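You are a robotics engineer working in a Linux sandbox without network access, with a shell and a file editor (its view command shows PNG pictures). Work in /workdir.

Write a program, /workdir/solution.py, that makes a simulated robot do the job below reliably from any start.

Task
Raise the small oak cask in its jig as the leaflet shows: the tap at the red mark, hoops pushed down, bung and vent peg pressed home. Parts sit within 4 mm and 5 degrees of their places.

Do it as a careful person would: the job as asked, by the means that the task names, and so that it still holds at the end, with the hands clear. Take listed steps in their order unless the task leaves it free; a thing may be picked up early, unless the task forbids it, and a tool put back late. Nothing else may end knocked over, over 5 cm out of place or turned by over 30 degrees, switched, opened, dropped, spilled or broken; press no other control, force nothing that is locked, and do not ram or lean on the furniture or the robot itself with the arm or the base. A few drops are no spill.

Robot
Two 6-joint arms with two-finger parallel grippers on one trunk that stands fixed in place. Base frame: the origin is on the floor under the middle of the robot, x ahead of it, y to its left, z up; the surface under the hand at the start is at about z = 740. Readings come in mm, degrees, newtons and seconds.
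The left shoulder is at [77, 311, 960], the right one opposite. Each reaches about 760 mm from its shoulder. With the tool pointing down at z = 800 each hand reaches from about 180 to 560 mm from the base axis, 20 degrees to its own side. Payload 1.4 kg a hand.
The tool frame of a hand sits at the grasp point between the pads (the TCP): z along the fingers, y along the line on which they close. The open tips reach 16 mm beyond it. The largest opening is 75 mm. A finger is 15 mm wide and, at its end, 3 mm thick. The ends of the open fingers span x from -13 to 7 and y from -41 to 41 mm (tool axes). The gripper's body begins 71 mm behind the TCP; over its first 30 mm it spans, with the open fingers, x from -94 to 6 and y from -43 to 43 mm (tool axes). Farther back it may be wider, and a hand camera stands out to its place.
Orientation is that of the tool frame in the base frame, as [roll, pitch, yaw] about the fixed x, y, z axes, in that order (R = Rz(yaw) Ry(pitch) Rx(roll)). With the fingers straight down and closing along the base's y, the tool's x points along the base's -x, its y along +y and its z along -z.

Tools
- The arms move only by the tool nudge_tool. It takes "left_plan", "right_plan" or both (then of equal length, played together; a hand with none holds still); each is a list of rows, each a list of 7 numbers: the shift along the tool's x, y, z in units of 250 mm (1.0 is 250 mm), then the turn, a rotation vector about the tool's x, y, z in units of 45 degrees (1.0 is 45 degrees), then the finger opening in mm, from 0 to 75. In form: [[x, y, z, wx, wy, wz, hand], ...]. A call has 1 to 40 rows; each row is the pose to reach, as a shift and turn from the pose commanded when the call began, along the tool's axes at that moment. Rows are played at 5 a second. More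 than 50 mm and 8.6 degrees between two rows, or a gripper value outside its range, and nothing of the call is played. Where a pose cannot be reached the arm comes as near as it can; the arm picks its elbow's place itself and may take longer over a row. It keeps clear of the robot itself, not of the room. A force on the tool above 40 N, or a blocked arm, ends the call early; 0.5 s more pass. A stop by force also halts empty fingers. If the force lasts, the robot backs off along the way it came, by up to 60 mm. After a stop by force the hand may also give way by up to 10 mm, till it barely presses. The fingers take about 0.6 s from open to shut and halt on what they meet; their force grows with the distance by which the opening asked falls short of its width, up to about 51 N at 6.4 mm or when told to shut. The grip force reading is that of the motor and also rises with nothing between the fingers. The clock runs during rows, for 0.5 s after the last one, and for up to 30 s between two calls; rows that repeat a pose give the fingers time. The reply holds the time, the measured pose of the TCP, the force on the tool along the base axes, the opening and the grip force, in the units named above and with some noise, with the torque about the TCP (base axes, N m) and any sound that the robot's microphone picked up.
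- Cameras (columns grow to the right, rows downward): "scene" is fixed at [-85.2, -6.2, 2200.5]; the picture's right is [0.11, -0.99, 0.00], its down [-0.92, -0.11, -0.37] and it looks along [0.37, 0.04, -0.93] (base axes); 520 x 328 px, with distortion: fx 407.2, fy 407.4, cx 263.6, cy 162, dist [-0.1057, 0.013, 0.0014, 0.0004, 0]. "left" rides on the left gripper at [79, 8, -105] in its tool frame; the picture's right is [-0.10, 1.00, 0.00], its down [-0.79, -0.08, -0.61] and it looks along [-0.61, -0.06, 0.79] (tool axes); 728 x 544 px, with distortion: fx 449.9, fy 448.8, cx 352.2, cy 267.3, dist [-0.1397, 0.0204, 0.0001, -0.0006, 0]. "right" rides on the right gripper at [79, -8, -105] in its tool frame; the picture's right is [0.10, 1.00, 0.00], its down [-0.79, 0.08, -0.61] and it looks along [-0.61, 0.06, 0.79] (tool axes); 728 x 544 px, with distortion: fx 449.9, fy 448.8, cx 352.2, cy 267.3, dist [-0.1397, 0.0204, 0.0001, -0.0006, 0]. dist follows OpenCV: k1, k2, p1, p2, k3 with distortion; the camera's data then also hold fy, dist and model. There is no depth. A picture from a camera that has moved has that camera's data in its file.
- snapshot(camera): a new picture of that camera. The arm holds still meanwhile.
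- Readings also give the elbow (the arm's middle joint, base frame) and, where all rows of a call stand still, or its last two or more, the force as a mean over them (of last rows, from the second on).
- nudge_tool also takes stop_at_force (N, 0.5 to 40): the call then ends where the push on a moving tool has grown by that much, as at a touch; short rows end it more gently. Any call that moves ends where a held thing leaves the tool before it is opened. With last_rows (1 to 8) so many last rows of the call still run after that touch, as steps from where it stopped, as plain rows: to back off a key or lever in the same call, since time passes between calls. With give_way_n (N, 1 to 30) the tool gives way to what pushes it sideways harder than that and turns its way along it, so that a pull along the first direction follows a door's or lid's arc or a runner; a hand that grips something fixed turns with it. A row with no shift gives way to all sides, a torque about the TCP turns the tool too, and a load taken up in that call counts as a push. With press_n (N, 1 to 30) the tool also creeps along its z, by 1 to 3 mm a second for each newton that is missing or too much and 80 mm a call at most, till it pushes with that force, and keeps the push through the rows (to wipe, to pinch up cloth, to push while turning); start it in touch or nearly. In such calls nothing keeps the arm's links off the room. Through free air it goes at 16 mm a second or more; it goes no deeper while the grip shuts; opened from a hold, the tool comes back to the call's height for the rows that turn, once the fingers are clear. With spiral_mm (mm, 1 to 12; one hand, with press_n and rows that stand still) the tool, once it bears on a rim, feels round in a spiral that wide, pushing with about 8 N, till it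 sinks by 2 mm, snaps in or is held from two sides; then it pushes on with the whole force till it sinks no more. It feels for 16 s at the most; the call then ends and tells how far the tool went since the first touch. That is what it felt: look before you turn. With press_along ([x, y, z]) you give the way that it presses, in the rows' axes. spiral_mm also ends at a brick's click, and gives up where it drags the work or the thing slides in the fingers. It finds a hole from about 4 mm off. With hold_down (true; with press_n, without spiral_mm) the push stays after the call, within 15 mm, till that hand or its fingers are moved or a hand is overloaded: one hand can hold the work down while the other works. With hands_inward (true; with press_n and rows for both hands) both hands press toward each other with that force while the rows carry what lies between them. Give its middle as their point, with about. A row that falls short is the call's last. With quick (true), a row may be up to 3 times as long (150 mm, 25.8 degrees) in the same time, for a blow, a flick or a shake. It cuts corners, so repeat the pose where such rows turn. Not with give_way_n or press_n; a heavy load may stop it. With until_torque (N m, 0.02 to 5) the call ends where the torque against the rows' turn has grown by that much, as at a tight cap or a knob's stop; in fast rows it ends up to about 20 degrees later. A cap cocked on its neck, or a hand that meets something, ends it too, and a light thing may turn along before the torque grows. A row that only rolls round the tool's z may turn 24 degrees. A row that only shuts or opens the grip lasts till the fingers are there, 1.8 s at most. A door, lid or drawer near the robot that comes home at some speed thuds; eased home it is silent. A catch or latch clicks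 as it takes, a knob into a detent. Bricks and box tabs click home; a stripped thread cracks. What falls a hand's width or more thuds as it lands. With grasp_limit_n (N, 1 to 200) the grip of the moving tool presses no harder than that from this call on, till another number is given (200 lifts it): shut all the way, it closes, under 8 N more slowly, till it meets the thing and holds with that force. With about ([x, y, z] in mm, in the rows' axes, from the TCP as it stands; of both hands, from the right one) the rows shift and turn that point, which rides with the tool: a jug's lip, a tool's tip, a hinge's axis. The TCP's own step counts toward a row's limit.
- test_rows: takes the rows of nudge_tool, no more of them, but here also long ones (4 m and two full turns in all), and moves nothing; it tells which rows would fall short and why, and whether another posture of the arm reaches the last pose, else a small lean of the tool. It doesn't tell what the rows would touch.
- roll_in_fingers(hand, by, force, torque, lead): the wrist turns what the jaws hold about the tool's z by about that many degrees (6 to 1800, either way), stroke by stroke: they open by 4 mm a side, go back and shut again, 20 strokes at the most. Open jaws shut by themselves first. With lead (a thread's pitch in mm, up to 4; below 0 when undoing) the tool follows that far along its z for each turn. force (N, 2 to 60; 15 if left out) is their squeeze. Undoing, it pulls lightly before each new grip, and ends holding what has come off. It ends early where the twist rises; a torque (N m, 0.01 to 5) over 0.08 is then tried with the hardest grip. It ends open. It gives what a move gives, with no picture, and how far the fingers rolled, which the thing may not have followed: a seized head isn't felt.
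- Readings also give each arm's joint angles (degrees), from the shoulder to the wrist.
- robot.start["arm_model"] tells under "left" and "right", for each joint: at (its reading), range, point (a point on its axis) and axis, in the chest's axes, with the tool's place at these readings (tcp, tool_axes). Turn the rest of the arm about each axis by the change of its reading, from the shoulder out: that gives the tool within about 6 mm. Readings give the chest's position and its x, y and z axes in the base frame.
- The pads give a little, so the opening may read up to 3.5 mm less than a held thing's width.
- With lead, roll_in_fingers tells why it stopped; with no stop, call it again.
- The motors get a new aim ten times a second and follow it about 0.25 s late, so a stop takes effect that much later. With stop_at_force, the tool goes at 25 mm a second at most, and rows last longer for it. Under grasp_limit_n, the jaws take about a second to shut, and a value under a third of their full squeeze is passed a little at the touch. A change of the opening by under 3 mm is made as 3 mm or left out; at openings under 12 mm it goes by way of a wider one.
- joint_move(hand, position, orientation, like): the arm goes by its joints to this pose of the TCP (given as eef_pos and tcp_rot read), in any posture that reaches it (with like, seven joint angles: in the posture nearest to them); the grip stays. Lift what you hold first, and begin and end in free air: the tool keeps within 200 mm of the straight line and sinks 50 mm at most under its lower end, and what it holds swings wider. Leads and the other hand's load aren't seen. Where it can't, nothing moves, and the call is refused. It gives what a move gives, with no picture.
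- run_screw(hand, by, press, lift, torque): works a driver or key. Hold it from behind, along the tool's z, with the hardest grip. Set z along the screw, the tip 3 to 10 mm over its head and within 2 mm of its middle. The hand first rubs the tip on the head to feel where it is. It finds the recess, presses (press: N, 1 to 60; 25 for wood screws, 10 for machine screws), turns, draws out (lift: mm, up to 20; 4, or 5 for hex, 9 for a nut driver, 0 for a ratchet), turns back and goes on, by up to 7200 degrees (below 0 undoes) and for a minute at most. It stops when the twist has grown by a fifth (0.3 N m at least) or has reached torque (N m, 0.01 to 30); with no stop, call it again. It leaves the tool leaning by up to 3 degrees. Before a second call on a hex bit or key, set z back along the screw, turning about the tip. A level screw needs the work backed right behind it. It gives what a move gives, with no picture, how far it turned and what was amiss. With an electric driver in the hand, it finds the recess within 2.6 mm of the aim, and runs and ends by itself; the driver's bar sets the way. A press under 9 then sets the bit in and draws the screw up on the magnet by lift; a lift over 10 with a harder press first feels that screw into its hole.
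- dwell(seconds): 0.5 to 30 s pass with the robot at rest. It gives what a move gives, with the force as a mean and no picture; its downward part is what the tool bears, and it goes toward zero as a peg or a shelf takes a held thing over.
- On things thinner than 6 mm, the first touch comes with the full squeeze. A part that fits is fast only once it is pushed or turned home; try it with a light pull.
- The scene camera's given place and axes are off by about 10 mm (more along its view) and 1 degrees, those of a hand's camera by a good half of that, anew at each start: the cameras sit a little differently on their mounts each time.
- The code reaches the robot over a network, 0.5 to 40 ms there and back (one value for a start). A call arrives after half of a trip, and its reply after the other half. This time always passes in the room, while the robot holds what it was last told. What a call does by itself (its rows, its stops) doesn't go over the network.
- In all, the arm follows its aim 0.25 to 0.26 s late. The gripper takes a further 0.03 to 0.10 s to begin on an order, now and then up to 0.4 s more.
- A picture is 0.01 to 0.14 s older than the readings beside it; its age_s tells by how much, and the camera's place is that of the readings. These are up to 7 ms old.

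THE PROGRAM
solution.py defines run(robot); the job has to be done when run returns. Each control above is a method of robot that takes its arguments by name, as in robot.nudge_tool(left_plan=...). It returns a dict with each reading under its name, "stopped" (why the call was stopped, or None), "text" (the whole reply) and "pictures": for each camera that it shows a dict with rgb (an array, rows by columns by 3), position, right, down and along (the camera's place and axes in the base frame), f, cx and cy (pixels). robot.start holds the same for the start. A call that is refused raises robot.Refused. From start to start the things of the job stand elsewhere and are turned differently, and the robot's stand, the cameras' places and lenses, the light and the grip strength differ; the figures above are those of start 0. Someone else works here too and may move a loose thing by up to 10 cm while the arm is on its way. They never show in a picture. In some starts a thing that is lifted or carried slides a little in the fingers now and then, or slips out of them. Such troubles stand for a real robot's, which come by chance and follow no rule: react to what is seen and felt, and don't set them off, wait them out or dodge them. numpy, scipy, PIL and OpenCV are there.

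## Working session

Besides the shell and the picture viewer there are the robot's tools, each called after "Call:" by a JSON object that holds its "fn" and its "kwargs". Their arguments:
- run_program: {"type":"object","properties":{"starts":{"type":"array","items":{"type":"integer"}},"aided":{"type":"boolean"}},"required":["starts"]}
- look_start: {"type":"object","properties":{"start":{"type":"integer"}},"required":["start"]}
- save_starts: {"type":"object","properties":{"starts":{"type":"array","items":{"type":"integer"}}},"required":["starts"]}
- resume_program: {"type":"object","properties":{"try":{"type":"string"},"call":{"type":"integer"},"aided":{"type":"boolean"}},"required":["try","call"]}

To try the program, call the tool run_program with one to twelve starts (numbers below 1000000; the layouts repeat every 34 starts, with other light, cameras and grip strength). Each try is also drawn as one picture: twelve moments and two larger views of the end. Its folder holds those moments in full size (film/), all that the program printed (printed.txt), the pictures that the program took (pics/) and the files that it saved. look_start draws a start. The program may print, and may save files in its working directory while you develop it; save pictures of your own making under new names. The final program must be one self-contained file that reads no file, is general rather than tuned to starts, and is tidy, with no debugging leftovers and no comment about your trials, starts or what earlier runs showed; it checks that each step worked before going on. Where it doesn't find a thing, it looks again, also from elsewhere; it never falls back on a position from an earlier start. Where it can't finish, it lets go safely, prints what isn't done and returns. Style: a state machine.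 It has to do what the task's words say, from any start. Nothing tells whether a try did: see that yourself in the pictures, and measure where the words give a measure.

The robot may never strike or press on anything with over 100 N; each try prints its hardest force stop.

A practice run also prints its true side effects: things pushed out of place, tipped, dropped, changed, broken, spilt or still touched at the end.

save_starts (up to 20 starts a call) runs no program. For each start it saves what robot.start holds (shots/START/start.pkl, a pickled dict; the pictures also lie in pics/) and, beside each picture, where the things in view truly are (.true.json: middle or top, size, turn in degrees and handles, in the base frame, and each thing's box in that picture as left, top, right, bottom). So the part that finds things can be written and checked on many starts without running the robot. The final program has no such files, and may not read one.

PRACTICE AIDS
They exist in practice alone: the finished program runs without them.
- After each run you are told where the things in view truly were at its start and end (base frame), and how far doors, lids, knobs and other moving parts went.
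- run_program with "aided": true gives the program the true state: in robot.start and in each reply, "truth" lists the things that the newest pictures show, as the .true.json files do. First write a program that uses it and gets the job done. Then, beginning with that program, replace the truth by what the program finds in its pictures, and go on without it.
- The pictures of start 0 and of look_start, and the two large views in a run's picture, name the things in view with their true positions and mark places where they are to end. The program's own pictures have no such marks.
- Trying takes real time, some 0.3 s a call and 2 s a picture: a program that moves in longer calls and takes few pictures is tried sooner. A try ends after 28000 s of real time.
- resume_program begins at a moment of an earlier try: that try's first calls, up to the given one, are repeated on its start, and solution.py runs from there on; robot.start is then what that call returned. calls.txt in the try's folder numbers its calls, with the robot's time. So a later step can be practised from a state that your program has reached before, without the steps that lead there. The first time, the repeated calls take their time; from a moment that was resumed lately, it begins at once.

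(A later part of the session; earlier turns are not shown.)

```bash
cd /workdir/dev; cat src/35_parts.py src/36_parts.py src/50_arm.py
```

```text
FINGER_FRONT = np.array([[6.3, 1.6, 15.8], [6.4, 4.06, 5.0], [6.7, 7.0, -12.9], [6.0, 18.3, -37.5], [8.0, 23.7, -57.0]])
FINGER_BACK = np.array([[-3.9, -0.3, 15.8], [-14.15, -0.3, 5.0], [-30.0, 0.6, -12.9], [-46.5, 0.8, -37.5], [-80.0, 0.6, -57.0]])


@lru_cache(60)
def hand_shape(width):
    """The gripper in its tool frame at an opening; only the finger edges that are known well are marked."""
    shape = Shape(3.0)
    for side in (1, -1):
        front, back = [(line + [0, width / 2, 0]) * [1, side, 1] for line in (FINGER_FRONT, FINGER_BACK)]
        inner, outer = front.copy(), back.copy()
        inner[:, 1] = side * width / 2
        outer[:, 1] += side * np.array([1.9, 3.5, 4.5, 8.0, 20.0])
        for k in range(4):
            shape.block(np.concatenate([line[k:k + 2] for line in (front, back, inner, outer)]), "hand", False)
            shape.line(front[k], front[k + 1])
            if k < 3 and width > 45:
                shape.line(back[k], back[k + 1])
        shape.line(front[0], inner[0] - [0, side * 0.2, 0])
    shape.box(-96, 8, -45, 45, -86, -57, "unknown", False)
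    return shape.box(-80, -10, -35, 35, -240, -86, "unknown", False)


def stave_shape(tap):
    """A stave in the cask's frame: it stands on z = 0 with its round face toward +x."""
    shape, half = Shape(4.5), np.radians(17.85)

    def section(z, outer):
        a = np.linspace(-half, half, 7)
        return np.r_[np.c_[outer * np.cos(a), outer * np.sin(a), np.full(7, z)],
                     [(52.8, side * 52.8 * np.tan(half), z) for side in (1, -1)]]

    for run in STAVE_RUNS:
        for lower, upper in zip(run, run[1:]):
            shape.block(np.r_[section(*lower), section(*upper)], "oak")
    angles = np.linspace(-half, half, 5)
    for pair in zip(angles, angles[1:]):
        shape.block([(r * np.cos(a), r * np.sin(a), z) for a in pair for r, z in STAVE_RIM], "oak")
    for box in TAP if tap else ():
        shape.box(*box, "brass", False)
    return shape


STAVE_RUNS = [[(0, 62.4), (20.5, 62.4)], [(20.5, 64), (42, 68.1), (62, 70.1), (91.8, 70.1)],
              [(91.8, 67.6), (107, 67.2), (130, 65)], [(130, 62.5), (142, 62.3)]]
STAVE_RIM = [(62.3, 142), (62, 146), (60.6, 150), (57, 150), (56.5, 142)]
TAP = [(66, 97, -7.5, 7.5, 34, 50), (83, 93, -4.5, 4.5, 27, 36), (84, 92, -15, 15, 50, 59)]
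STAVE, TAP_STAVE = stave_shape(False), stave_shape(True)
JIG = (Shape().box(-95, 90, -90, 90, 0, 14, "jig").tube(68.3, 75.3, 13, 22, "jig")
       .prism(ring(55.4, 0, 10, 18), 13, 28, "jig").prism([(-93.7, -12.3), (-93.7, 12.3), (-76.5, 0)], 14.7, 15, "mark"))
IRON = Shape().tube(62.7, 64.85, 0, 20, "iron")
COPPER = Shape().tube(67.8, 69.3, 0, 16, "copper")
BOTTOM = Shape().prism(ring(55.3, 0, 10), 0, 8.3, "lid").box(-40, 40, -8, 8, 1, 22, "lid")
HEAD = Shape(6.0).tube(10.3, 55.7, 0, 8, "lid").tube(10.3, 18.8, 1, 21, "lid")
BUNG = Shape(3.0).tube(4.1, 14.6, 13, 28, "rubber").tube(4.1, 10, 0, 13.5, "rubber")
PEG = Shape(2.5).tube(0, 6, 13, 36.5, "pine").tube(0, 4, 0, 13.5, "pine")
RACK = Shape().box(-135.5, 135.5, -27, 37.1, 0, 26.2, "pine")
TRAY = Shape(5.0).box(-50, 50, -22, 22, 0, 19.4, "pine")
SOCKETS = [shift(52 * k, 1, 6) @ turn(2, -90) @ turn(1, 1.0) @ shift(-61, 0, 0) for k in range(-2, 3)]
TRAY_SEATS = {"bung": shift(-25.5, 0, 7), "peg": shift(24, 0, 7)}
WEIGHTS = {STAVE: 0.45, TAP_STAVE: 0.6, IRON: 1.2, COPPER: 0.85, BOTTOM: 0.55, HEAD: 0.55, BUNG: 0.1, PEG: 0.0}


def resting(shape, roll, pitch):
    """The pose of a shape that is rolled about its z, tipped over, and laid on the plane z = 0."""
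    turned = turn(1, -pitch) @ turn(2, roll) @ shift(*-shape.middle)
    return shift(0, 0, -apply(turned, shape.corners)[:, 2].min()) @ turned


FALLEN = {STAVE: [(0, 90), (180, 90), (108, 90), (-108, 90)], TAP_STAVE: [(0, 90), (180, 110), (85, 90), (-85, 90)],
          BUNG: [(0, 0), (0, 90)], PEG: [(0, 0), (0, 90)]}


# ---------------------------------------------------------------- motion

class NoWay(Trouble):
    """No free path was found."""


@lru_cache(60)
def hand_spheres(width):
    """Rows of x, y, z and radius that cover the gripper and its camera in the tool frame."""
    rows = []
    for z, count in ((15, 3), (10, 4), (4, 5), (-3, 5), (-10, 6), (-19, 6), (-31, 5), (-45, 5), (-58, 6)):
        thick, back = [np.interp(-z, -line[:, 2], line[:, k]) for line, k in ((FINGER_FRONT, 1), (FINGER_BACK, 0))]
        radius = max(thick, 2.6) / 2
        rows += [(x, side * (width / 2 + radius), z, radius)
                 for x in np.linspace(7 - radius, back + radius, count) for side in (1, -1)]
    rows += [(x, y, -75, 16) for x in np.linspace(-83, -5, 5) for y in (-32, -11, 11, 32)]
    rows += [(-76, 0, -95, 26), (-44, 0, -108, 38), (-44, 0, -140, 38), (-85, 0, -166, 42), (82, 0, -109, 27)]
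    return np.array(rows + [(x, 0, -113, 15) for x in (0, 18, 36, 54)], float)


def fence(x0, x1, y0, y1, z0, z1):
    return Body("fence", Shape().box(x0, x1, y0, y1, z0, z1, "unknown", False), np.eye(4))


class Arm:
    """One arm: its state, its paths through the room, and their execution against the joints' friction."""

    LEVER = np.array([8.0, 8.0, 6.0, 4.5, 3.5, 2.0])
    STIFFNESS = np.array([80.0, 80.0, 80.0, 10.0, 10.0, 10.0])
    FOLDED = np.array([-25.0, 112.0, 55.0, 0.0, 0.0])
    FRICTION = np.array([0.32, 1.05, 0.55, 0.56, 0.55, 0.43])

    def __init__(self, cell, hand):
        self.cell, self.hand = cell, hand
        self.kinematics = Kinematics(cell.robot.start, hand)
        self.calibration = Calibration(self.kinematics, hand)
        self.local = np.eye(4)
        self.held, self.grip = None, None
        self.read(cell.robot.start)
        self.command, self.opening = self.q.copy(), 75.0
        self.sag = np.array([0.0, -0.15, -0.15, 0.0, 0.0, 0.0])
        self.in_step, self.free, self.push = True, True, np.zeros(3)

    # state

    def read(self, reply):
        R = Rotation.from_euler("xyz", reply[self.hand + "_tcp_rot"], degrees=True).as_matrix()
        self.q = self.kinematics.solve(pose(R, reply[self.hand + "_eef_pos"]))[0]
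        self.width = reply[self.hand + "_width"]
        self.force = np.array(reply[self.hand + "_wrist_force"], float)
        self.carry()

    def carry(self):
        if self.held:
            self.held.pose = self.tool() @ self.grip

    def tool(self, q=None):
        return self.local @ self.calibration.tool(self.q if q is None else q)

    def solve(self, T):
        return self.calibration.solve(inv(self.local) @ T)

    @contextmanager
    def unbiased(self):
        """Sets aside the correction that holds only near the present posture."""
        kept, self.local = self.local, np.eye(4)
        try:
            yield
        finally:
            self.local = kept

    def take(self, body):
        self.held, self.grip = body, None if body is None else inv(self.tool()) @ body.pose

    def bodies(self):
        """The hand and the limbs as things that can hide others from a camera."""
        joints = self.kinematics.forward(self.q)[1]
        limbs, corners = Shape(), 38 * np.array([(1, 1, 0), (1, -1, 0), (-1, 0, 1), (-1, 0, -1)])
        for a, b in zip(joints[1:4], joints[2:5]):
            limbs.block(np.r_[a + corners, b + corners], "unknown", False)
        return [Body("hand", hand_shape(round(self.width, 1)), self.tool()), Body("arm", limbs, np.eye(4))]

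    # clearance

    def spheres(self, q, width=None):
        """Centres and radii of spheres that cover the hand and the arm from the elbow on."""
        rows = hand_spheres(round(max(self.width, self.opening) if width is None else width, 1))
        joints = self.kinematics.forward(q)[1]
        share = np.linspace(0, 1, 7)[:, None]
        fore = joints[..., 2:3, :] + share * (joints[..., 3:4, :] - joints[..., 2:3, :])
        upper = joints[..., 1:2, :] + share[4:6] * (joints[..., 2:3, :] - joints[..., 1:2, :])
        points = np.concatenate([apply(self.tool(q), rows[:, :3]), joints[..., 4:5, :], fore, upper], -2)
        return points, np.r_[rows[:, 3], 42, np.full(9, 46.0)]

    def laden(self, q, width=None):
        """The same spheres, and more for the held thing."""
        points, radii = self.spheres(q, width)
        if not self.held:
            return points, radii
        skin = self.held.shape.skin()
        return np.concatenate([points, apply(self.tool(q) @ self.grip, skin)], -2), np.r_[radii, np.ones(len(skin))]

    def gaps(self, q, width=None, skip=(), loaded=True):
        """Least distance of the arm and its load from everything else, for each posture."""
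        spheres, other = (self.laden if loaded else self.spheres)(q, width), self.cell.other(self)
        gap = self.cell.gaps(*spheres, (self.held, *skip))
        return gap if other in skip else np.minimum(gap, apart(spheres, other.spheres(other.q)) - 25)

    # paths

    def steps(self, a, b, size=12.0):
        count = int((np.abs(b - a) * self.LEVER).sum() / 1.5 / size) + 1
        return a + (b - a) * np.arange(1, count + 1)[:, None] / count

    def climb(self, q, spare, rng):
        """Postures that lead step by step from q up into open space and back toward the shoulder."""
        home, chain, gap = np.r_[q[0], self.FOLDED], [], self.gaps(q[None])[0]
        for _ in range(24):
            trials = q + unit(rng.normal(size=(48, 6)) * [1, 1, 1, 1, 0.6, 0.4]) * np.clip(1.5 * gap, 10, 45) / self.LEVER
            gaps, (points, radii) = self.gaps(trials), self.laden(trials)
            low = (points[..., 2] - radii).min(-1)
            merit = np.minimum(gaps, 30) + 0.6 * np.minimum(low, 950) - 0.3 * norm((trials - home) * self.LEVER)
            best = np.argmax(merit + 10 * np.minimum(spare(trials, gaps), 1))
            q, gap = trials[best], gaps[best]
            chain.append(q)
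            if low[best] > 950 and gap > 30:
                break
        return chain + [home]

    def route(self, goal, margin):
        """Corner postures of a free way to the goal, from a lazily checked road map; None if none is found."""
        ends = np.array([self.q, goal])
        end_gaps, end_points = self.gaps(ends), self.tool(ends)[:, :3, 3]
        least_room = min(3, self.kinematics.room(ends).min() - 0.1)

        def spare(q, gaps):
            away = norm(self.tool(q)[:, None, :3, 3] - end_points)
            need = np.minimum(margin, (end_gaps + max(margin / 90, 0.12) * away - 2).min(1))
            return np.minimum(gaps - need, 5 * (self.kinematics.room(q) - least_room))

        def free(a, b):
            q = self.steps(a, b)
            return all((spare(part, self.gaps(part)) >= 0).all() for part in (q[::5], q))

        if free(*ends):
            return [goal]
        rng, nodes, checked = np.random.default_rng(0), ends, {}
        for _ in range(3):
            nodes = np.concatenate([nodes, *(self.climb(end, spare, rng) for end in ends)])
            cost = norm((nodes[:, None] - nodes) * self.LEVER) ** 1.1 + 25
            for (i, j), good in checked.items():
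                cost[i, j] = cost[j, i] = cost[i, j] * good
            for _ in range(120):
                before, chain = dijkstra(cost, indices=1, return_predecessors=True)[1], [0]
                while chain[-1] != 1 and before[0] >= 0:
                    chain.append(before[chain[-1]])
                for i, j in zip(chain, chain[1:]):
                    if (i, j) not in checked:
                        checked[i, j] = free(nodes[i], nodes[j])
                    if not checked[i, j]:
                        cost[i, j] = cost[j, i] = 0
                        break
                else:
                    if before[0] < 0:
                        break
                    return list(nodes[chain[1:]])
        return None

    def travel(self, goal, opening=None):
        """Goes to a posture round all that is known, slower where it passes close."""
        fine, last = [], self.q
        if opening is not None:
            self.opening = opening
        corners = next(filter(None, (self.route(goal, margin) for margin in (32, 18, 7))), None)
        if corners is None:
            raise NoWay(f"no free way for the {self.hand} arm")
        for corner in corners:
            part = self.steps(last, corner, 4.0)
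            stride = np.clip(ndimage.minimum_filter1d(self.gaps(part), 9) / 4.5, 2, 9)
            mark = np.floor(np.cumsum(1 / stride))
            fine += list(part[:-1][np.diff(mark) > 0]) + [corner]
            last = corner
        self.play(np.array(fine))

    def straight(self, stations, step=8.0):
        """Postures along the straight ways of the tool through one pose or several."""
        poses = [self.tool()]
        for T in np.reshape(stations, (-1, 4, 4)):
            way = untwist(inv(poses[-1]) @ T)
            poses += list(between(poses[-1], T, int(max(norm(way[:3]), 3 * norm(way[3:])) / step) + 1))
        q = self.solve(np.array(poses[1:]))[0]
        if self.kinematics.room(q).min() < min(0.5, self.kinematics.room(self.q) - 0.5) or q[:, 2].min() < min(6, self.q[2] - 1):
            raise Trouble(f"the {self.hand} arm cannot follow a straight way")
        return q

    def slide(self, T, step=8.0):
        self.play(self.straight(T, step))

    # execution

    def send(self, commands, opening=None):
        """Plays commanded postures as rows."""
        if opening is not None:
            self.opening = float(np.clip(opening, 0, 75))
        limits = self.kinematics.limits + [0.3, -0.3]
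        queue, last = [], self.command
        for q in np.clip(commands, limits[:, 0], limits[:, 1]):
            for count in itertools.count(1):
                part = np.linspace(last, q, count + 1)
                tools = self.kinematics.tool(part)
                ways = untwist(inv(tools[:-1]) @ tools[1:])
                if norm(ways[:, :3]).max() < 44 and norm(ways[:, 3:]).max() < 7.5 and np.abs(q - last).max() < 20 * count:
                    break
            queue += list(part[1:])
            last = q
        for first in range(0, len(queue), 40):
            part = np.array(queue[first:first + 40])
            ways = untwist(inv(self.kinematics.tool(self.command)) @ self.kinematics.tool(part)) / np.repeat([250, 45], 3)
            self.nudge(np.c_[ways, np.full(len(part), self.opening)].tolist(), part[-1])

    def nudge(self, rows, end, **options):
        """Plays rows that end at a commanded posture, and raises what went wrong in them."""
        reply = self.cell.note(self.cell.robot.nudge_tool(**{self.hand + "_plan": rows}, **options))
        self.command, stopped = end, reply["stopped"]
        if stopped:
            self.command, self.in_step = self.q.copy(), False
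        elif "out of reach" in reply["text"]:
            self.in_step, resting = False, self.q + self.lead(self.q)
            if self.free and norm((resting - end) * self.LEVER) > 18:
                self.command, stopped = resting, "kept from its pose"
        if self.held and (self.width < 0.8 or "left the tool" in (stopped or "")):
            body, self.held = self.held, None
            raise Trouble(f"the {body.name} has slipped out of the fingers")
        if stopped and not (options and "left the tool" in stopped):
            raise Trouble(f"the {self.hand} arm was {stopped}")

    def deflection(self, force, point, q):
        """How far the joints' commands must lead for a point (tool frame) to push with a force (N)."""
        tool, joints, axes = self.kinematics.forward(q)
        return np.degrees(np.cross(axes, apply(tool, [point]) - joints) @ force / 1000 / self.STIFFNESS)

    def lead(self, q):
        """How far the commands must lie beyond postures for the arm to rest there with its load."""
        if not self.held:
            return self.sag
        return self.sag + self.deflection(WEIGHTS[self.held.shape] * UP, apply(self.grip, self.held.shape.middle), q)

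    def play(self, postures):
        """Moves through postures, leading each joint by as much as its friction holds it back."""
        change = np.diff(np.r_[[self.q], postures], axis=0)
        aims = postures + self.lead(postures)
        commands = aims + 0.85 * self.FRICTION * np.clip(change / 0.1, -1, 1)
        self.free, self.push = True, np.zeros(3)
        self.send([*commands, commands[-1], aims[-1]])

    def ease(self, stations, step=4.0, force=None, point=(0, 0, 0), fade=8, tremor=1.8):
        """Goes straight through poses with a tremor that frees the joints of their friction and then dies away.

        With a force (N), a point given in the tool frame pushes on what it meets. Coming through free air, the
        push begins at the end of the way; otherwise the push that is there passes over into the new one.
        """
        postures, wanted = self.straight(stations, step), np.zeros(3) if force is None else force
        rows = 2 + int(norm(wanted - self.push) / 2)
        if self.free:
            share, present = np.r_[np.zeros(len(postures)), np.arange(1, rows + 1)[:rows * (force is not None)] / rows], 0
        else:
            share, present = np.linspace(0, 1, max(rows, len(postures)) + 1)[1:], self.command - self.lead(self.q) - self.q
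        share = np.r_[share, np.ones(fade + 1)][:, None]
        postures = postures[np.minimum(np.arange(len(share)), len(postures) - 1)]
        aims = postures + self.lead(postures) + share * self.deflection(wanted, point, postures[-1]) + (1 - share) * present
        sizes = np.r_[np.full(len(aims) - fade - 1, tremor), np.linspace(tremor, 0.6, fade), 0]
        self.free, self.push = force is None, wanted
        self.send(aims + (sizes * (-1) ** np.arange(len(sizes)))[:, None] * self.FRICTION * [1, 1, -1, 1, 1, 1])

    def thrust(self, T, force, point):
        """Builds up a hard push at a pose and takes it back in the same call. The robot may end it early as blocked."""
        q, ramp = self.solve(T)[0], np.linspace(0.05, 1, 8)
        self.free, self.push = False, ramp[0] * force
        with suppress(Trouble):
            self.send(q + self.lead(q) + np.r_[ramp[1:], 1, 1, ramp[::-1], ramp[0]][:, None] * self.deflection(force, point, q))

    def settle(self, T, within=1.0, point=(0, 0, 0), tries=3):
        """Eases to T through free air until a point given in the tool frame is where T has it."""
        for attempt in range(tries):
            self.ease(T, tremor=2.4 if attempt else 2.0)
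            if self.in_step:
                self.sag = self.sag + np.clip(self.command - self.q - self.lead(self.q), -0.6, 0.6) / 3
            else:
                self.command, self.in_step = self.q + self.lead(self.q), True
            error = apply(self.tool(), point) - apply(T, point)
            if norm(error * [1, 1, 0.7]) < within:
                break
        return error

    def set_opening(self, opening):
        self.send([self.command] * 2, opening)

    def shut(self, width, opening=0.0, squeeze=200):
        """Closes the fingers in small steps on a thing of about that width."""
        steps = np.arange(max(width - 3, 12.2, opening + 3), self.opening - 3, 4.5)[::-1]
        self.opening = opening
        self.nudge([[0.0] * 6 + [float(each)] for each in (*steps, opening, opening)], self.command, grasp_limit_n=squeeze)


def apart(first, second):
    """Least distance between sets of spheres (many postures of the first) and one other set."""
    (a, ra), (b, rb) = first, second
    keep_a, keep_b = [(r > 12.5) | (np.arange(len(r)) % 6 == 0) for r in (ra, rb)]
    d = cdist(a[..., keep_a, :].reshape(-1, 3), b[keep_b]) - rb[keep_b]
    return (d.min(1).reshape(a.shape[:-2] + (-1,)) - ra[keep_a]).min(-1)
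```

```bash
cd /workdir/dev; cat src/60_cell.py src/70_grasp.py src/75_plan.py
```

```text
class Cell:
    """The two arms, their cameras, and what is known of the things on the table."""

    def __init__(self, robot):
        self.robot = robot
        self.bodies = {}
        self.jig_free, self.snapped = True, False
        self.leaflet = Body("leaflet", Shape().box(0, 200, -170, 430, -20, 330, "unknown", False), on_table(738, 0) @ turn(1, 14))
        self.fences = [self.leaflet, fence(-300, 135, -600, 600, 0, 905), fence(-300, 70, -135, 135, 0, 1700),
                       fence(0, 1200, -1200, -575, 0, 930)]
        self.arms = {hand: Arm(self, hand) for hand in HANDS}

    def other(self, arm):
        return self.arms[HANDS[arm.hand == "left"]]

    def nearest(self, spot):
        """The arm whose base is nearer to a spot."""
        return min(self.arms.values(), key=lambda arm: norm(arm.kinematics.base[:2] - spot[:2]))

    def add(self, name, shape, at):
        self.bodies[name] = Body(name, shape, at)
        return self.bodies[name]

    def staves(self):
        return [body for body in self.bodies.values() if body.shape in (STAVE, TAP_STAVE)]

    def group(self, stand):
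        """A stand and all that sits in it."""
        return [body for body in self.bodies.values() if stand is not None and stand in (body, body.stand)]

    @contextmanager
    def without(self, *bodies):
        """Leaves bodies out of the known things for a while."""
        kept = self.bodies
        self.bodies = {name: body for name, body in kept.items() if body not in bodies}
        try:
            yield
        finally:
            self.bodies = kept

    @contextmanager
    def wary(self):
        """Keeps the arms above anything that may stand on the table unknown."""
        self.fences.append(fence(150, 900, -700, 800, 700, 912))
        try:
            yield
        finally:
            self.fences.pop()

    def note(self, reply):
        self.snapped = self.snapped or "snap" in reply["text"].partition("heard")[2]
        for arm in self.arms.values():
            arm.read(reply)
        return reply

    def gaps(self, points, radii, skip=(), floor=TABLE):
        """Least distance of each set of spheres from the table and the things on it."""
        flat, sizes = points.reshape(-1, 3), np.broadcast_to(radii, points.shape[:-1]).ravel()
        gap = np.minimum(flat[:, 2] - sizes - floor, 80)
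        for body in [*self.bodies.values(), *self.fences]:
            if body not in skip:
                box = apply(body.pose, body.shape.corners)
                near = np.flatnonzero(((flat > box.min(0) - 90) & (flat < box.max(0) + 90)).all(1))
                if len(near):
                    gap[near] = np.minimum(gap[near], body.shape.distance(apply(inv(body.pose), flat[near]), sizes[near]))
        return gap.reshape(points.shape[:-1]).min(-1)

    # looking

    def view_of(self, arm, picture):
        view = View(picture, arm.tool() @ arm.calibration.mount(), arm.hand)
        view.q, view.fingers = arm.q.copy(), hand_shape(round(arm.width, 1))
        view.blockers = self.other(arm).bodies()
        view.cover(apply(arm.tool(), view.fingers.corners[:64].reshape(8, 8, 3)))
        return view

    def look(self, arm):
        self.note(self.robot.dwell(seconds=0.5))
        return self.view_of(arm, self.robot.snapshot(camera=arm.hand)["pictures"][arm.hand])

    def own_hand(self, view):
        return Body("hand", view.fingers, view.pose @ inv(self.arms[view.hand].calibration.mount()))

    def scene(self, view):
        return [*self.bodies.values(), *view.blockers, self.own_hand(view), self.leaflet]

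    def renew(self, views):
        """Gives earlier views the camera poses of the present calibration."""
        for view in views:
            calibration = self.arms[view.hand].calibration
            view.pose = calibration.tool(view.q) @ calibration.mount()

    def viewpoints(self, arm, target, distance, elevation, count=6000, row=140):
        """Free postures from which the arm's camera has the target near the given row of its picture."""
        rng = np.random.default_rng(len(self.bodies))
        azimuth = heading(target - arm.kinematics.base) + rng.uniform(-110, 110, count)
        cameras = (shift(*target) @ turn(2, azimuth) @ turn(1, 90 + rng.uniform(*elevation, count))
                   @ shift(0, 0, -rng.uniform(*distance, count)) @ turn(2, rng.uniform(-180, 180, count))
                   @ turn(0, -np.degrees(np.arctan((267 - row) / 450))))
        q, room = arm.solve(cameras @ inv(arm.calibration.mount()))
        q = q[room > 7][:300]
        return q[arm.gaps(q, skip=[self.other(arm)]) > 22] if len(q) else q

    def visible(self, arm, q, points, skip):
        """For each posture and point, whether the arm's camera would see the point."""
        mount = arm.calibration.mount()
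        cameras = arm.tool(q) @ mount
        seen = apply(inv(cameras), points)
        x, y = seen[..., 0] / seen[..., 2], seen[..., 1] / seen[..., 2]
        shown = (seen[..., 2] > 60) & (np.abs(x) < 0.78) & (y > -0.58) & (y < 0.33)
        shown &= np.isinf(hand_shape(round(arm.opening)).cast(mount[:3, 3], unit(seen).reshape(-1, 3) @ mount[:3, :3].T)[0]).reshape(x.shape)
        tall = [body for body in self.bodies.values() if body not in skip and body.shape.half[2] > 20] + self.other(arm).bodies()
        for k, point in enumerate(points):
            shown[:, k] &= cast(tall, point, unit(cameras[:, :3, 3] - point))[0] > norm(seen[:, k])
        return shown

    def park(self, arm):
        """Takes the arm out of the other's way, to its own side."""
        side = 1 if arm.hand == "left" else -1
        arm.local = np.eye(4)
        arm.travel(np.r_[18.0 * side, arm.FOLDED], opening=None if arm.held else 75)

    # calibration

    def sight_fingers(self, view):
        calibration = self.arms[view.hand].calibration
        hand, kept = self.own_hand(view), view.pose
        view.pose = hand.pose @ calibration.nominal
        loose = Loose(view, 1.3 * calibration.SIGMA[6:12])
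        result = fit([view], [hand], lambda view: [hand, *self.bodies.values()], [loose], [loose])[hand]
        if result.share > 0.6:
            calibration.mounts.append((inv(hand.pose) @ view.pose, weight_of(loose.covariance, [0.2] * 3 + [0.1] * 3)))
        view.pose = kept

    def sight_jig(self, view):
        """Finds the jig in a view without trusting the camera's pose; returns where it appears to stand."""
        calibration = self.arms[view.hand].calibration
        known = self.bodies.get("jig")
        middle, reach = (known.pose[:2, 3], (70, 70)) if known else ((560, 50), (330, 420))
        yaws = heading(known.pose[:, 0]) + np.arange(-9, 10, 3) if known else np.arange(-180, 180, 6)
        for at, _ in candidates([view], JIG, yaws, middle, reach, 1, step=2.5 if known else 4.0):
            jig = Body("jig", JIG, at)
            sight = apply(inv(at), view.pose[:3, 3])
            line = turn(2, heading(sight)) @ turn(1, np.degrees(np.arccos(unit(sight)[2])))
            loose = Loose(jig, [5, 5, 18, 3, 3, 3], shift(0, 0, 14) @ line)
            others = [body for body in self.bodies.values() if body is not known]
            fit([view], [jig], lambda view: [jig, self.own_hand(view), *view.blockers, *others], [loose], [loose])
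            kept, loose = view.pose, Loose(view, [12, 12, 12, 3, 3, 3])
            result = fit([view], [jig], lambda view: [jig, self.own_hand(view), *view.blockers, *others], [loose])[jig]
            seen, view.pose = inv(jig.pose) @ view.pose, kept
            if result.share > 0.7 and result.faint > 0.45 and result.count > 40:
                calibration.sightings.append((view.q, seen, weight_of(loose.covariance, [0.5] * 3 + [0.08] * 3)))
                return at
        return None

    def calibrate(self, arm, distance, count):
        """Looks at the jig from postures that differ as much as they can from those used so far."""
        jig, views = self.bodies["jig"], []
        options = self.viewpoints(arm, jig.pose[:3, 3] + 20 * UP, distance, (40, 88))
        options = options[arm.gaps(options) > 22]
        options = options[self.visible(arm, options, apply(jig.pose, JIG.skin()[:24]), [jig]).mean(1) > 0.75]
        chosen, spread = [], np.array([0.5, 1, 1, 1.3, 1.3, 0.6])
        used = [q for q, _, _ in arm.calibration.sightings] or [arm.q]
        while len(chosen) < min(count, len(options)):
            chosen.append(options[cdist(options * spread, np.array(used + chosen) * spread).min(1).argmax()])
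        while chosen:
            try:
                arm.travel(chosen.pop(int(np.argmin(norm((chosen - arm.q) * arm.LEVER)))))
            except NoWay:
                continue
            views.append(self.look(arm))
            if len(arm.calibration.mounts) < 5:
                self.sight_fingers(views[-1])
            self.sight_jig(views[-1])
            jig.pose = arm.calibration.update(jig.pose, np.array([30, 30, 5]) * self.jig_free)
        return views


# ---------------------------------------------------------------- choosing grasps

class Pinch:
    """The ways to pinch a part: at spots on its top whose y is the closing line, leaning about that line.

    With a skew the fingers come down turned by so many degrees, and their squeeze turns the part square to them.
    """

    def __init__(self, spots, width, depth, clearance, lift, skews=(0,), cost=0.0, squeeze=200):
        self.width, self.depth, self.lift, self.skews, self.squeeze = width, depth, lift, skews, squeeze
        skew, flip, lean = grid(skews, [0, 180], np.arange(-20, 71, 5))
        ahead = 3.5 * np.clip(lean / 30, -1, 1)
        tools = (shift(0, 0, (5.1 - np.abs(ahead)) * np.abs(np.sin(np.radians(lean))) - depth)
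                 @ turn(2, flip) @ DOWN @ turn(1, -lean) @ shift(-1.2 - ahead, 0, -15.8))
        spots = spots.reshape(-1, 1, 4, 4)
        self.poses, self.holds = [(spots @ each).reshape(-1, 4, 4) for each in (turn(2, skew) @ tools, tools)]
        self.ups = np.repeat(spots[:, 0, :3, 2], len(tools), axis=0)
        self.costs = np.resize((lean / 35) ** 2 + (skew / 35) ** 2, len(self.poses)) + cost
        self.opening = width + 2 * clearance


AROUND = turn(2, np.arange(0, 360, 10))
PINCHES = {
    IRON: Pinch(AROUND @ shift(0, 63.7, 20), 2, 11, 11, 30),
    COPPER: Pinch(AROUND @ shift(0, 68.5, 16), 2, 10, 11, 30),
    BOTTOM: Pinch(shift([-26, -13, 0, 13, 26], 0, 22), 16, 13, 10, 30),
    HEAD: Pinch(AROUND[:18] @ shift(0, 0, 21), 37.5, 12, 10, 30),
    BUNG: Pinch(AROUND[:18] @ shift(0, 0, 28), 29, 10, 9, 30, squeeze=30),
    PEG: Pinch(AROUND[:18] @ shift(0, 0, 36.5), 12, 13, 9, 30),
}
TURNING = Pinch(shift([-15, 0, 15], 0, 22), 16, 12.5, 29.5, 30, np.arange(-60, 61, 10))
BY_FACES = Pinch(shift(57.6, 0, 150) @ turn(2, 90), 8.0, 17.5, 11, 36)
BY_SIDES = Pinch(shift(59.3, 0, 150), 38, 16, 8, 34, cost=1.0)
BY_TIP = Pinch(shift(59.3, 0, 150), 38, 10, 8, 34, cost=5.0)
STAVE_PINCHES = BY_FACES, BY_SIDES, BY_TIP
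ALONG = shift(0, 0, [50, 65, 80, 95])
BY_EDGES = Pinch(ALONG[:, None] @ shift([70, 52.8], 0, 0) @ turn(2, [0, 180]) @ turn(1, 90), 42, 12.5, 9, 45)
BY_BELLY = Pinch(shift(61.4, [21, -21], 78) @ turn(2, [90, -90]) @ turn(1, 90), 16, 22, 11, 45)
LYING_PINCHES = {
    STAVE: (BY_EDGES, BY_BELLY),
    TAP_STAVE: (BY_EDGES, BY_BELLY),
    BUNG: (Pinch(AROUND @ shift(14.6, 0, 21) @ turn(1, 90), 29, 21, 10, 35, squeeze=30),),
    PEG: (Pinch(AROUND @ shift(6, 0, 28) @ turn(1, 90), 12, 9.5, 10, 35),),
}
RELEASE = 9.0


def lying(body):
    return body.shape in LYING_PINCHES and tilt(body.pose) > 45


def raised(T, lift):
    """A pose moved up by a height, or along a vector."""
    return shift(*(lift if np.ndim(lift) else lift * UP)) @ T


def strain(arm, tools, lift):
    """Postures for tool poses and for the same poses lifted, and a cost that grows toward the joints' limits."""
    q, room = arm.calibration.solve(np.stack([tools, raised(tools, lift)]))
    room = np.minimum(room, (q[..., 2] - 12) / 3).min(0)
    return q, np.where(room > 3.5, 7 / np.maximum(room, 1), np.inf)


def nearness(gap, least):
    return np.where(gap > least, 2 / np.maximum(gap, 0.5), np.inf)


def rate(arm, tools, width, lift, skip=(), least=1.5):
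    """What each tool pose costs an arm that comes from above; endless where it cannot be taken."""
    q, cost = strain(arm, tools, lift)
    able = np.isfinite(cost)
    if able.any():
        with arm.unbiased():
            gap = arm.gaps(q[:, able], width, (*skip, arm.cell.other(arm)), loaded=False).min(0)
        cost[able] += nearness(gap, least)
    return cost


def cheapest(arm, body, pinch, holds, costs, targets):
    """The least total cost over holds and targets, with the index of each.

    The copper hoop is best held across from the tap, where the inner finger has room.
    """
    tools = targets[:, None] @ holds
    costs = costs + np.zeros(tools.shape[:2])
    if body.shape is COPPER:
        costs += np.maximum(40 - apply(inv(arm.cell.bodies["jig"].pose), tools[..., :3, 3])[..., 0], 0) / 8
    bound = strain(arm, tools, pinch.lift)[1] + costs
    order = np.argsort(bound, axis=None)[:np.isfinite(bound).sum()]
    for first in range(0, len(order), 200):
        target, hold = np.unravel_index(order[first:first + 200], bound.shape)
        total = costs[target, hold] + rate(arm, tools[target, hold], pinch.width + RELEASE, pinch.lift, [body], 0.3)
        if np.isfinite(total).any():
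            return total.min(), hold[total.argmin()], target[total.argmin()]
    return np.inf, None, None


def grasp_costs(arm, body, pinch):
    """What each way of pinching a body from above costs; the fingers may touch a lid itself."""
    costs, up = pinch.costs.copy(), pinch.ups @ body.pose[2, :3]
    above = up >= max(up.max() - 0.005, 0.7)
    costs[above] += rate(arm, body.pose @ pinch.poses[above], pinch.opening, pinch.lift, [body] * (body.shape in (BOTTOM, HEAD)))
    return np.where(above, costs, np.inf)


def plan_move(cell, body, targets):
    """The cheapest arm, grasp and target for moving a body; None if there is none."""
    moves, pinch = [], LYING_PINCHES[body.shape][0] if lying(body) else PINCHES[body.shape]
    for arm in cell.arms.values():
        costs = grasp_costs(arm, body, pinch)
        able = np.flatnonzero(np.isfinite(costs))
        cost, hold, _ = cheapest(arm, body, pinch, pinch.holds[able], costs[able], targets)
        if np.isfinite(cost):
            moves.append(SimpleNamespace(arm=arm, body=body, pinch=pinch, grasp=pinch.poses[able[hold]],
                                         hold=pinch.holds[able[hold]], cost=cost))
    return min(moves, key=lambda move: move.cost, default=None)


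def plan_turn(cell, body, targets):
    """The cheapest skewed squeeze after which the bottom can be moved to a target; None if there is none."""
    moves = []
    for arm in cell.arms.values():
        costs = grasp_costs(arm, body, TURNING).reshape(3, len(TURNING.skews), -1)
        for j, skew in enumerate(TURNING.skews):
            i, k = np.unravel_index(costs[:, j].argmin(), costs[:, j].shape)
            if skew and np.isfinite(costs[i, j, k]):
                index = np.ravel_multi_index((i, j, k), costs.shape)
                grasp, hold = TURNING.poses[index], TURNING.holds[index]
                with cell.without(body):
                    later = plan_move(cell, Body(body.name, BOTTOM, body.pose @ grasp @ inv(hold)), targets)
                if later:
                    moves.append(SimpleNamespace(arm=arm, body=body, pinch=TURNING, grasp=grasp, hold=hold,
                                                 cost=costs[i, j, k] + 2 * later.cost))
    return min(moves, key=lambda move: move.cost, default=None)


# ---------------------------------------------------------------- the order of the staves

SLOTS = shift(0, 0, 15) @ turn(2, 180 + 36 * np.arange(10))
FOOT = np.array([57.6, 0.0, 0.0])


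def approach(before, after):
    """From where, in a slot's frame, a stave comes in past the neighbours that are there."""
    return np.array([(4, 9, 22)[int(before) + int(after)], 8 * (int(before) - int(after)), 30.0])


def slot_of(cell, stave):
    """The slot in which a stave stands, or None."""
    jig = cell.bodies["jig"]
    if stave.stand is not jig or stave not in cell.staves():
        return None
    return int(norm(apply(jig.pose @ SLOTS, [FOOT])[:, 0] - apply(stave.pose, FOOT)).argmin())


def way_in(cell, slot):
    filled = [slot_of(cell, stave) for stave in cell.staves()]
    return approach((slot - 1) % 10 in filled, (slot + 1) % 10 in filled)


class StavePlanner:
    """Finds in which order, and by which arm and grasp, the staves can be brought to their slots.

    Places are the ten slots and the spots of the staves outside. The cask is taken apart in thought, by a
    beam search; a slot out of direct reach is served by way of a free one, where the grasp is changed.
    Slots remote from the watching arm are best filled before those that would screen them from it.
    """

    def __init__(self, cell):
        standing = {slot_of(cell, stave): stave for stave in cell.staves()}
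        slots = cell.bodies["jig"].pose @ SLOTS
        self.places = [standing.get(k) or Body("slot", STAVE, slots[k]) for k in range(10)]
        self.places += [stave for stave in cell.staves() if stave not in self.places]
        self.now = np.array([place.name != "slot" for place in self.places])
        self.ways = [(arm, pinch, k) for arm in cell.arms.values() for pinch in STAVE_PINCHES for k in range(len(pinch.poses))]
        with cell.without(*self.places):
            tables = [self.tables(arm, pinch) for arm in cell.arms.values() for pinch in STAVE_PINCHES]
        self.take, self.put, self.close, self.take_past, self.put_past = map(np.concatenate, zip(*tables))
        side = np.array([[1 if arm.hand == "left" else -1] for arm, _, _ in self.ways])
        self.remote = np.maximum(0.2 + np.cos(np.radians(heading(slots[:, :, 0]) - 35 * side)), 0)
        self.screen = np.maximum(-0.5 - np.cos(np.radians(heading(slots[:, :, 0]) - 65 * side)), 0)

    def tables(self, arm, pinch):
        """Costs by grasp and place: of taking, putting and closing a gap, and of doing so past each other place."""
        count = len(self.places)
        take, put, close = np.full((3, len(pinch.poses), count), np.inf)
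        past = np.zeros((2, len(pinch.poses), count, count))
        for k, place in enumerate(self.places):
            if lying(place):
                giver = arm.cell.other(arm)
                fetching = min(20 + norm(place.centre() - giver.kinematics.base) / 20,
                               *(grasp_costs(giver, place, each).min() for each in LYING_PINCHES[place.shape]))
                take[:, k] = np.where((pinch is BY_FACES) & (pinch.costs < 1.7), fetching + 3 * pinch.costs, np.inf)
                past[0, :, k, 10:] = [4 * (norm(other.centre() - place.centre()) < 200) for other in self.places[10:]]
                continue
            tools, slot = place.pose @ pinch.poses, k < 10
            lift = place.pose[:3, :3] @ approach(0, 0) if slot else pinch.lift * UP
            take[:, k] = rate(arm, tools, pinch.opening, lift) + pinch.costs
            if slot:
                put[:, k] = take[:, k] - pinch.costs
                close[:, k] = strain(arm, tools, place.pose[:3, :3] @ approach(1, 1))[1] + 3
            able = np.isfinite(take[:, k])
            for table, width, least in zip(past, (pinch.opening, pinch.width + RELEASE), (1.5, 0.3)) if able.any() else ():
                with arm.unbiased():
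                    points, radii = arm.spheres(strain(arm, tools[able], lift)[0], width)
                for j, other in enumerate(self.places):
                    if norm(other.pose[:2, 3] - place.pose[:2, 3]) < 350 and (j != k or pinch is not BY_FACES):
                        local = apply(inv(other.pose), points)
                        gap = other.shape.distance(local.reshape(-1, 3), np.resize(radii, local.size // 3))
                        table[able, k, j] = nearness(gap.reshape(local.shape[:-1]).min((0, 2)), least)
            past[1, :, k, 10:][:, [norm(other.centre() - place.centre()) < 25 for other in self.places[10:]]] = np.inf
        own = np.diagonal(past, axis1=2, axis2=3).copy()
        past[:, :, range(count), range(count)] = 0
        return take + own[0], put + own[1], close, past[0], past[1]

    def undo(self, state, movable, sources):
        """The moves that can have led to a state of the places, each as (cost, way, from, to)."""
        ends, moves = np.flatnonzero(state[:10] & movable[:10]), []
        starts = np.flatnonzero(~state & sources)
        if len(ends) and len(starts):
            closing = state[(ends - 1) % 10] & state[(ends + 1) % 10]
            put = self.put[:, ends] + self.put_past[:, ends][..., state].max(-1) + np.where(closing, self.close[:, ends], 0)
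            put += 7 * self.remote[:, ends] * (self.screen @ state[:10])[:, None] ** 2
            beside = np.where(state, self.take_past[:, starts], 0)
            for i, end in enumerate(ends):
                cost = put[:, i:i + 1] + self.take[:, starts] + np.delete(beside, end, -1).max(-1) + 4
                moves += [(least, way, start, end) for least, way, start in zip(cost.min(0), cost.argmin(0), starts)
                          if np.isfinite(least)]
        return moves

    def first_move(self):
        """The first move of the best plan: for the tap stave until it stands at the mark, then for all the rest."""
        tap = np.array([place.shape is TAP_STAVE for place in self.places])
        slot = np.arange(len(tap)) < 10
        if tap[0]:
            fixed, goal = tap, slot
        else:
            fixed = self.now & ~tap
            goal = fixed | (np.arange(len(tap)) == 0)
        beam, known, best = [(0.0, goal, None)], {goal.tobytes()}, (np.inf, None)
        for _ in range((self.now & ~fixed & ~slot).sum() + 7):
            found = {}
            for spent, state, _ in beam:
                for cost, *move in self.undo(state, ~fixed, (slot | self.now) & ~fixed):
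                    earlier = state.copy()
                    earlier[move[1:]] = True, False
                    key = earlier.tobytes()
                    if (earlier == self.now).all():
                        best = min(best, (spent + cost, move), key=lambda pair: pair[0])
                    elif key not in known and spent + cost < found.get(key, best)[0]:
                        found[key] = spent + cost, earlier, move
            beam = sorted(found.values(), key=lambda item: item[0] + 12 * (self.now & ~item[1]).sum())[:150]
            known.update(state.tobytes() for _, state, _ in beam)
        if best[1] is None:
            raise Trouble("the staves cannot all be brought to their slots")
        way, start, end = best[1]
        arm, pinch, k = self.ways[way]
        return SimpleNamespace(arm=arm, body=self.places[start], pinch=pinch, grasp=pinch.poses[k], hold=pinch.holds[k],
                               slot=int(end), cost=best[0])
```

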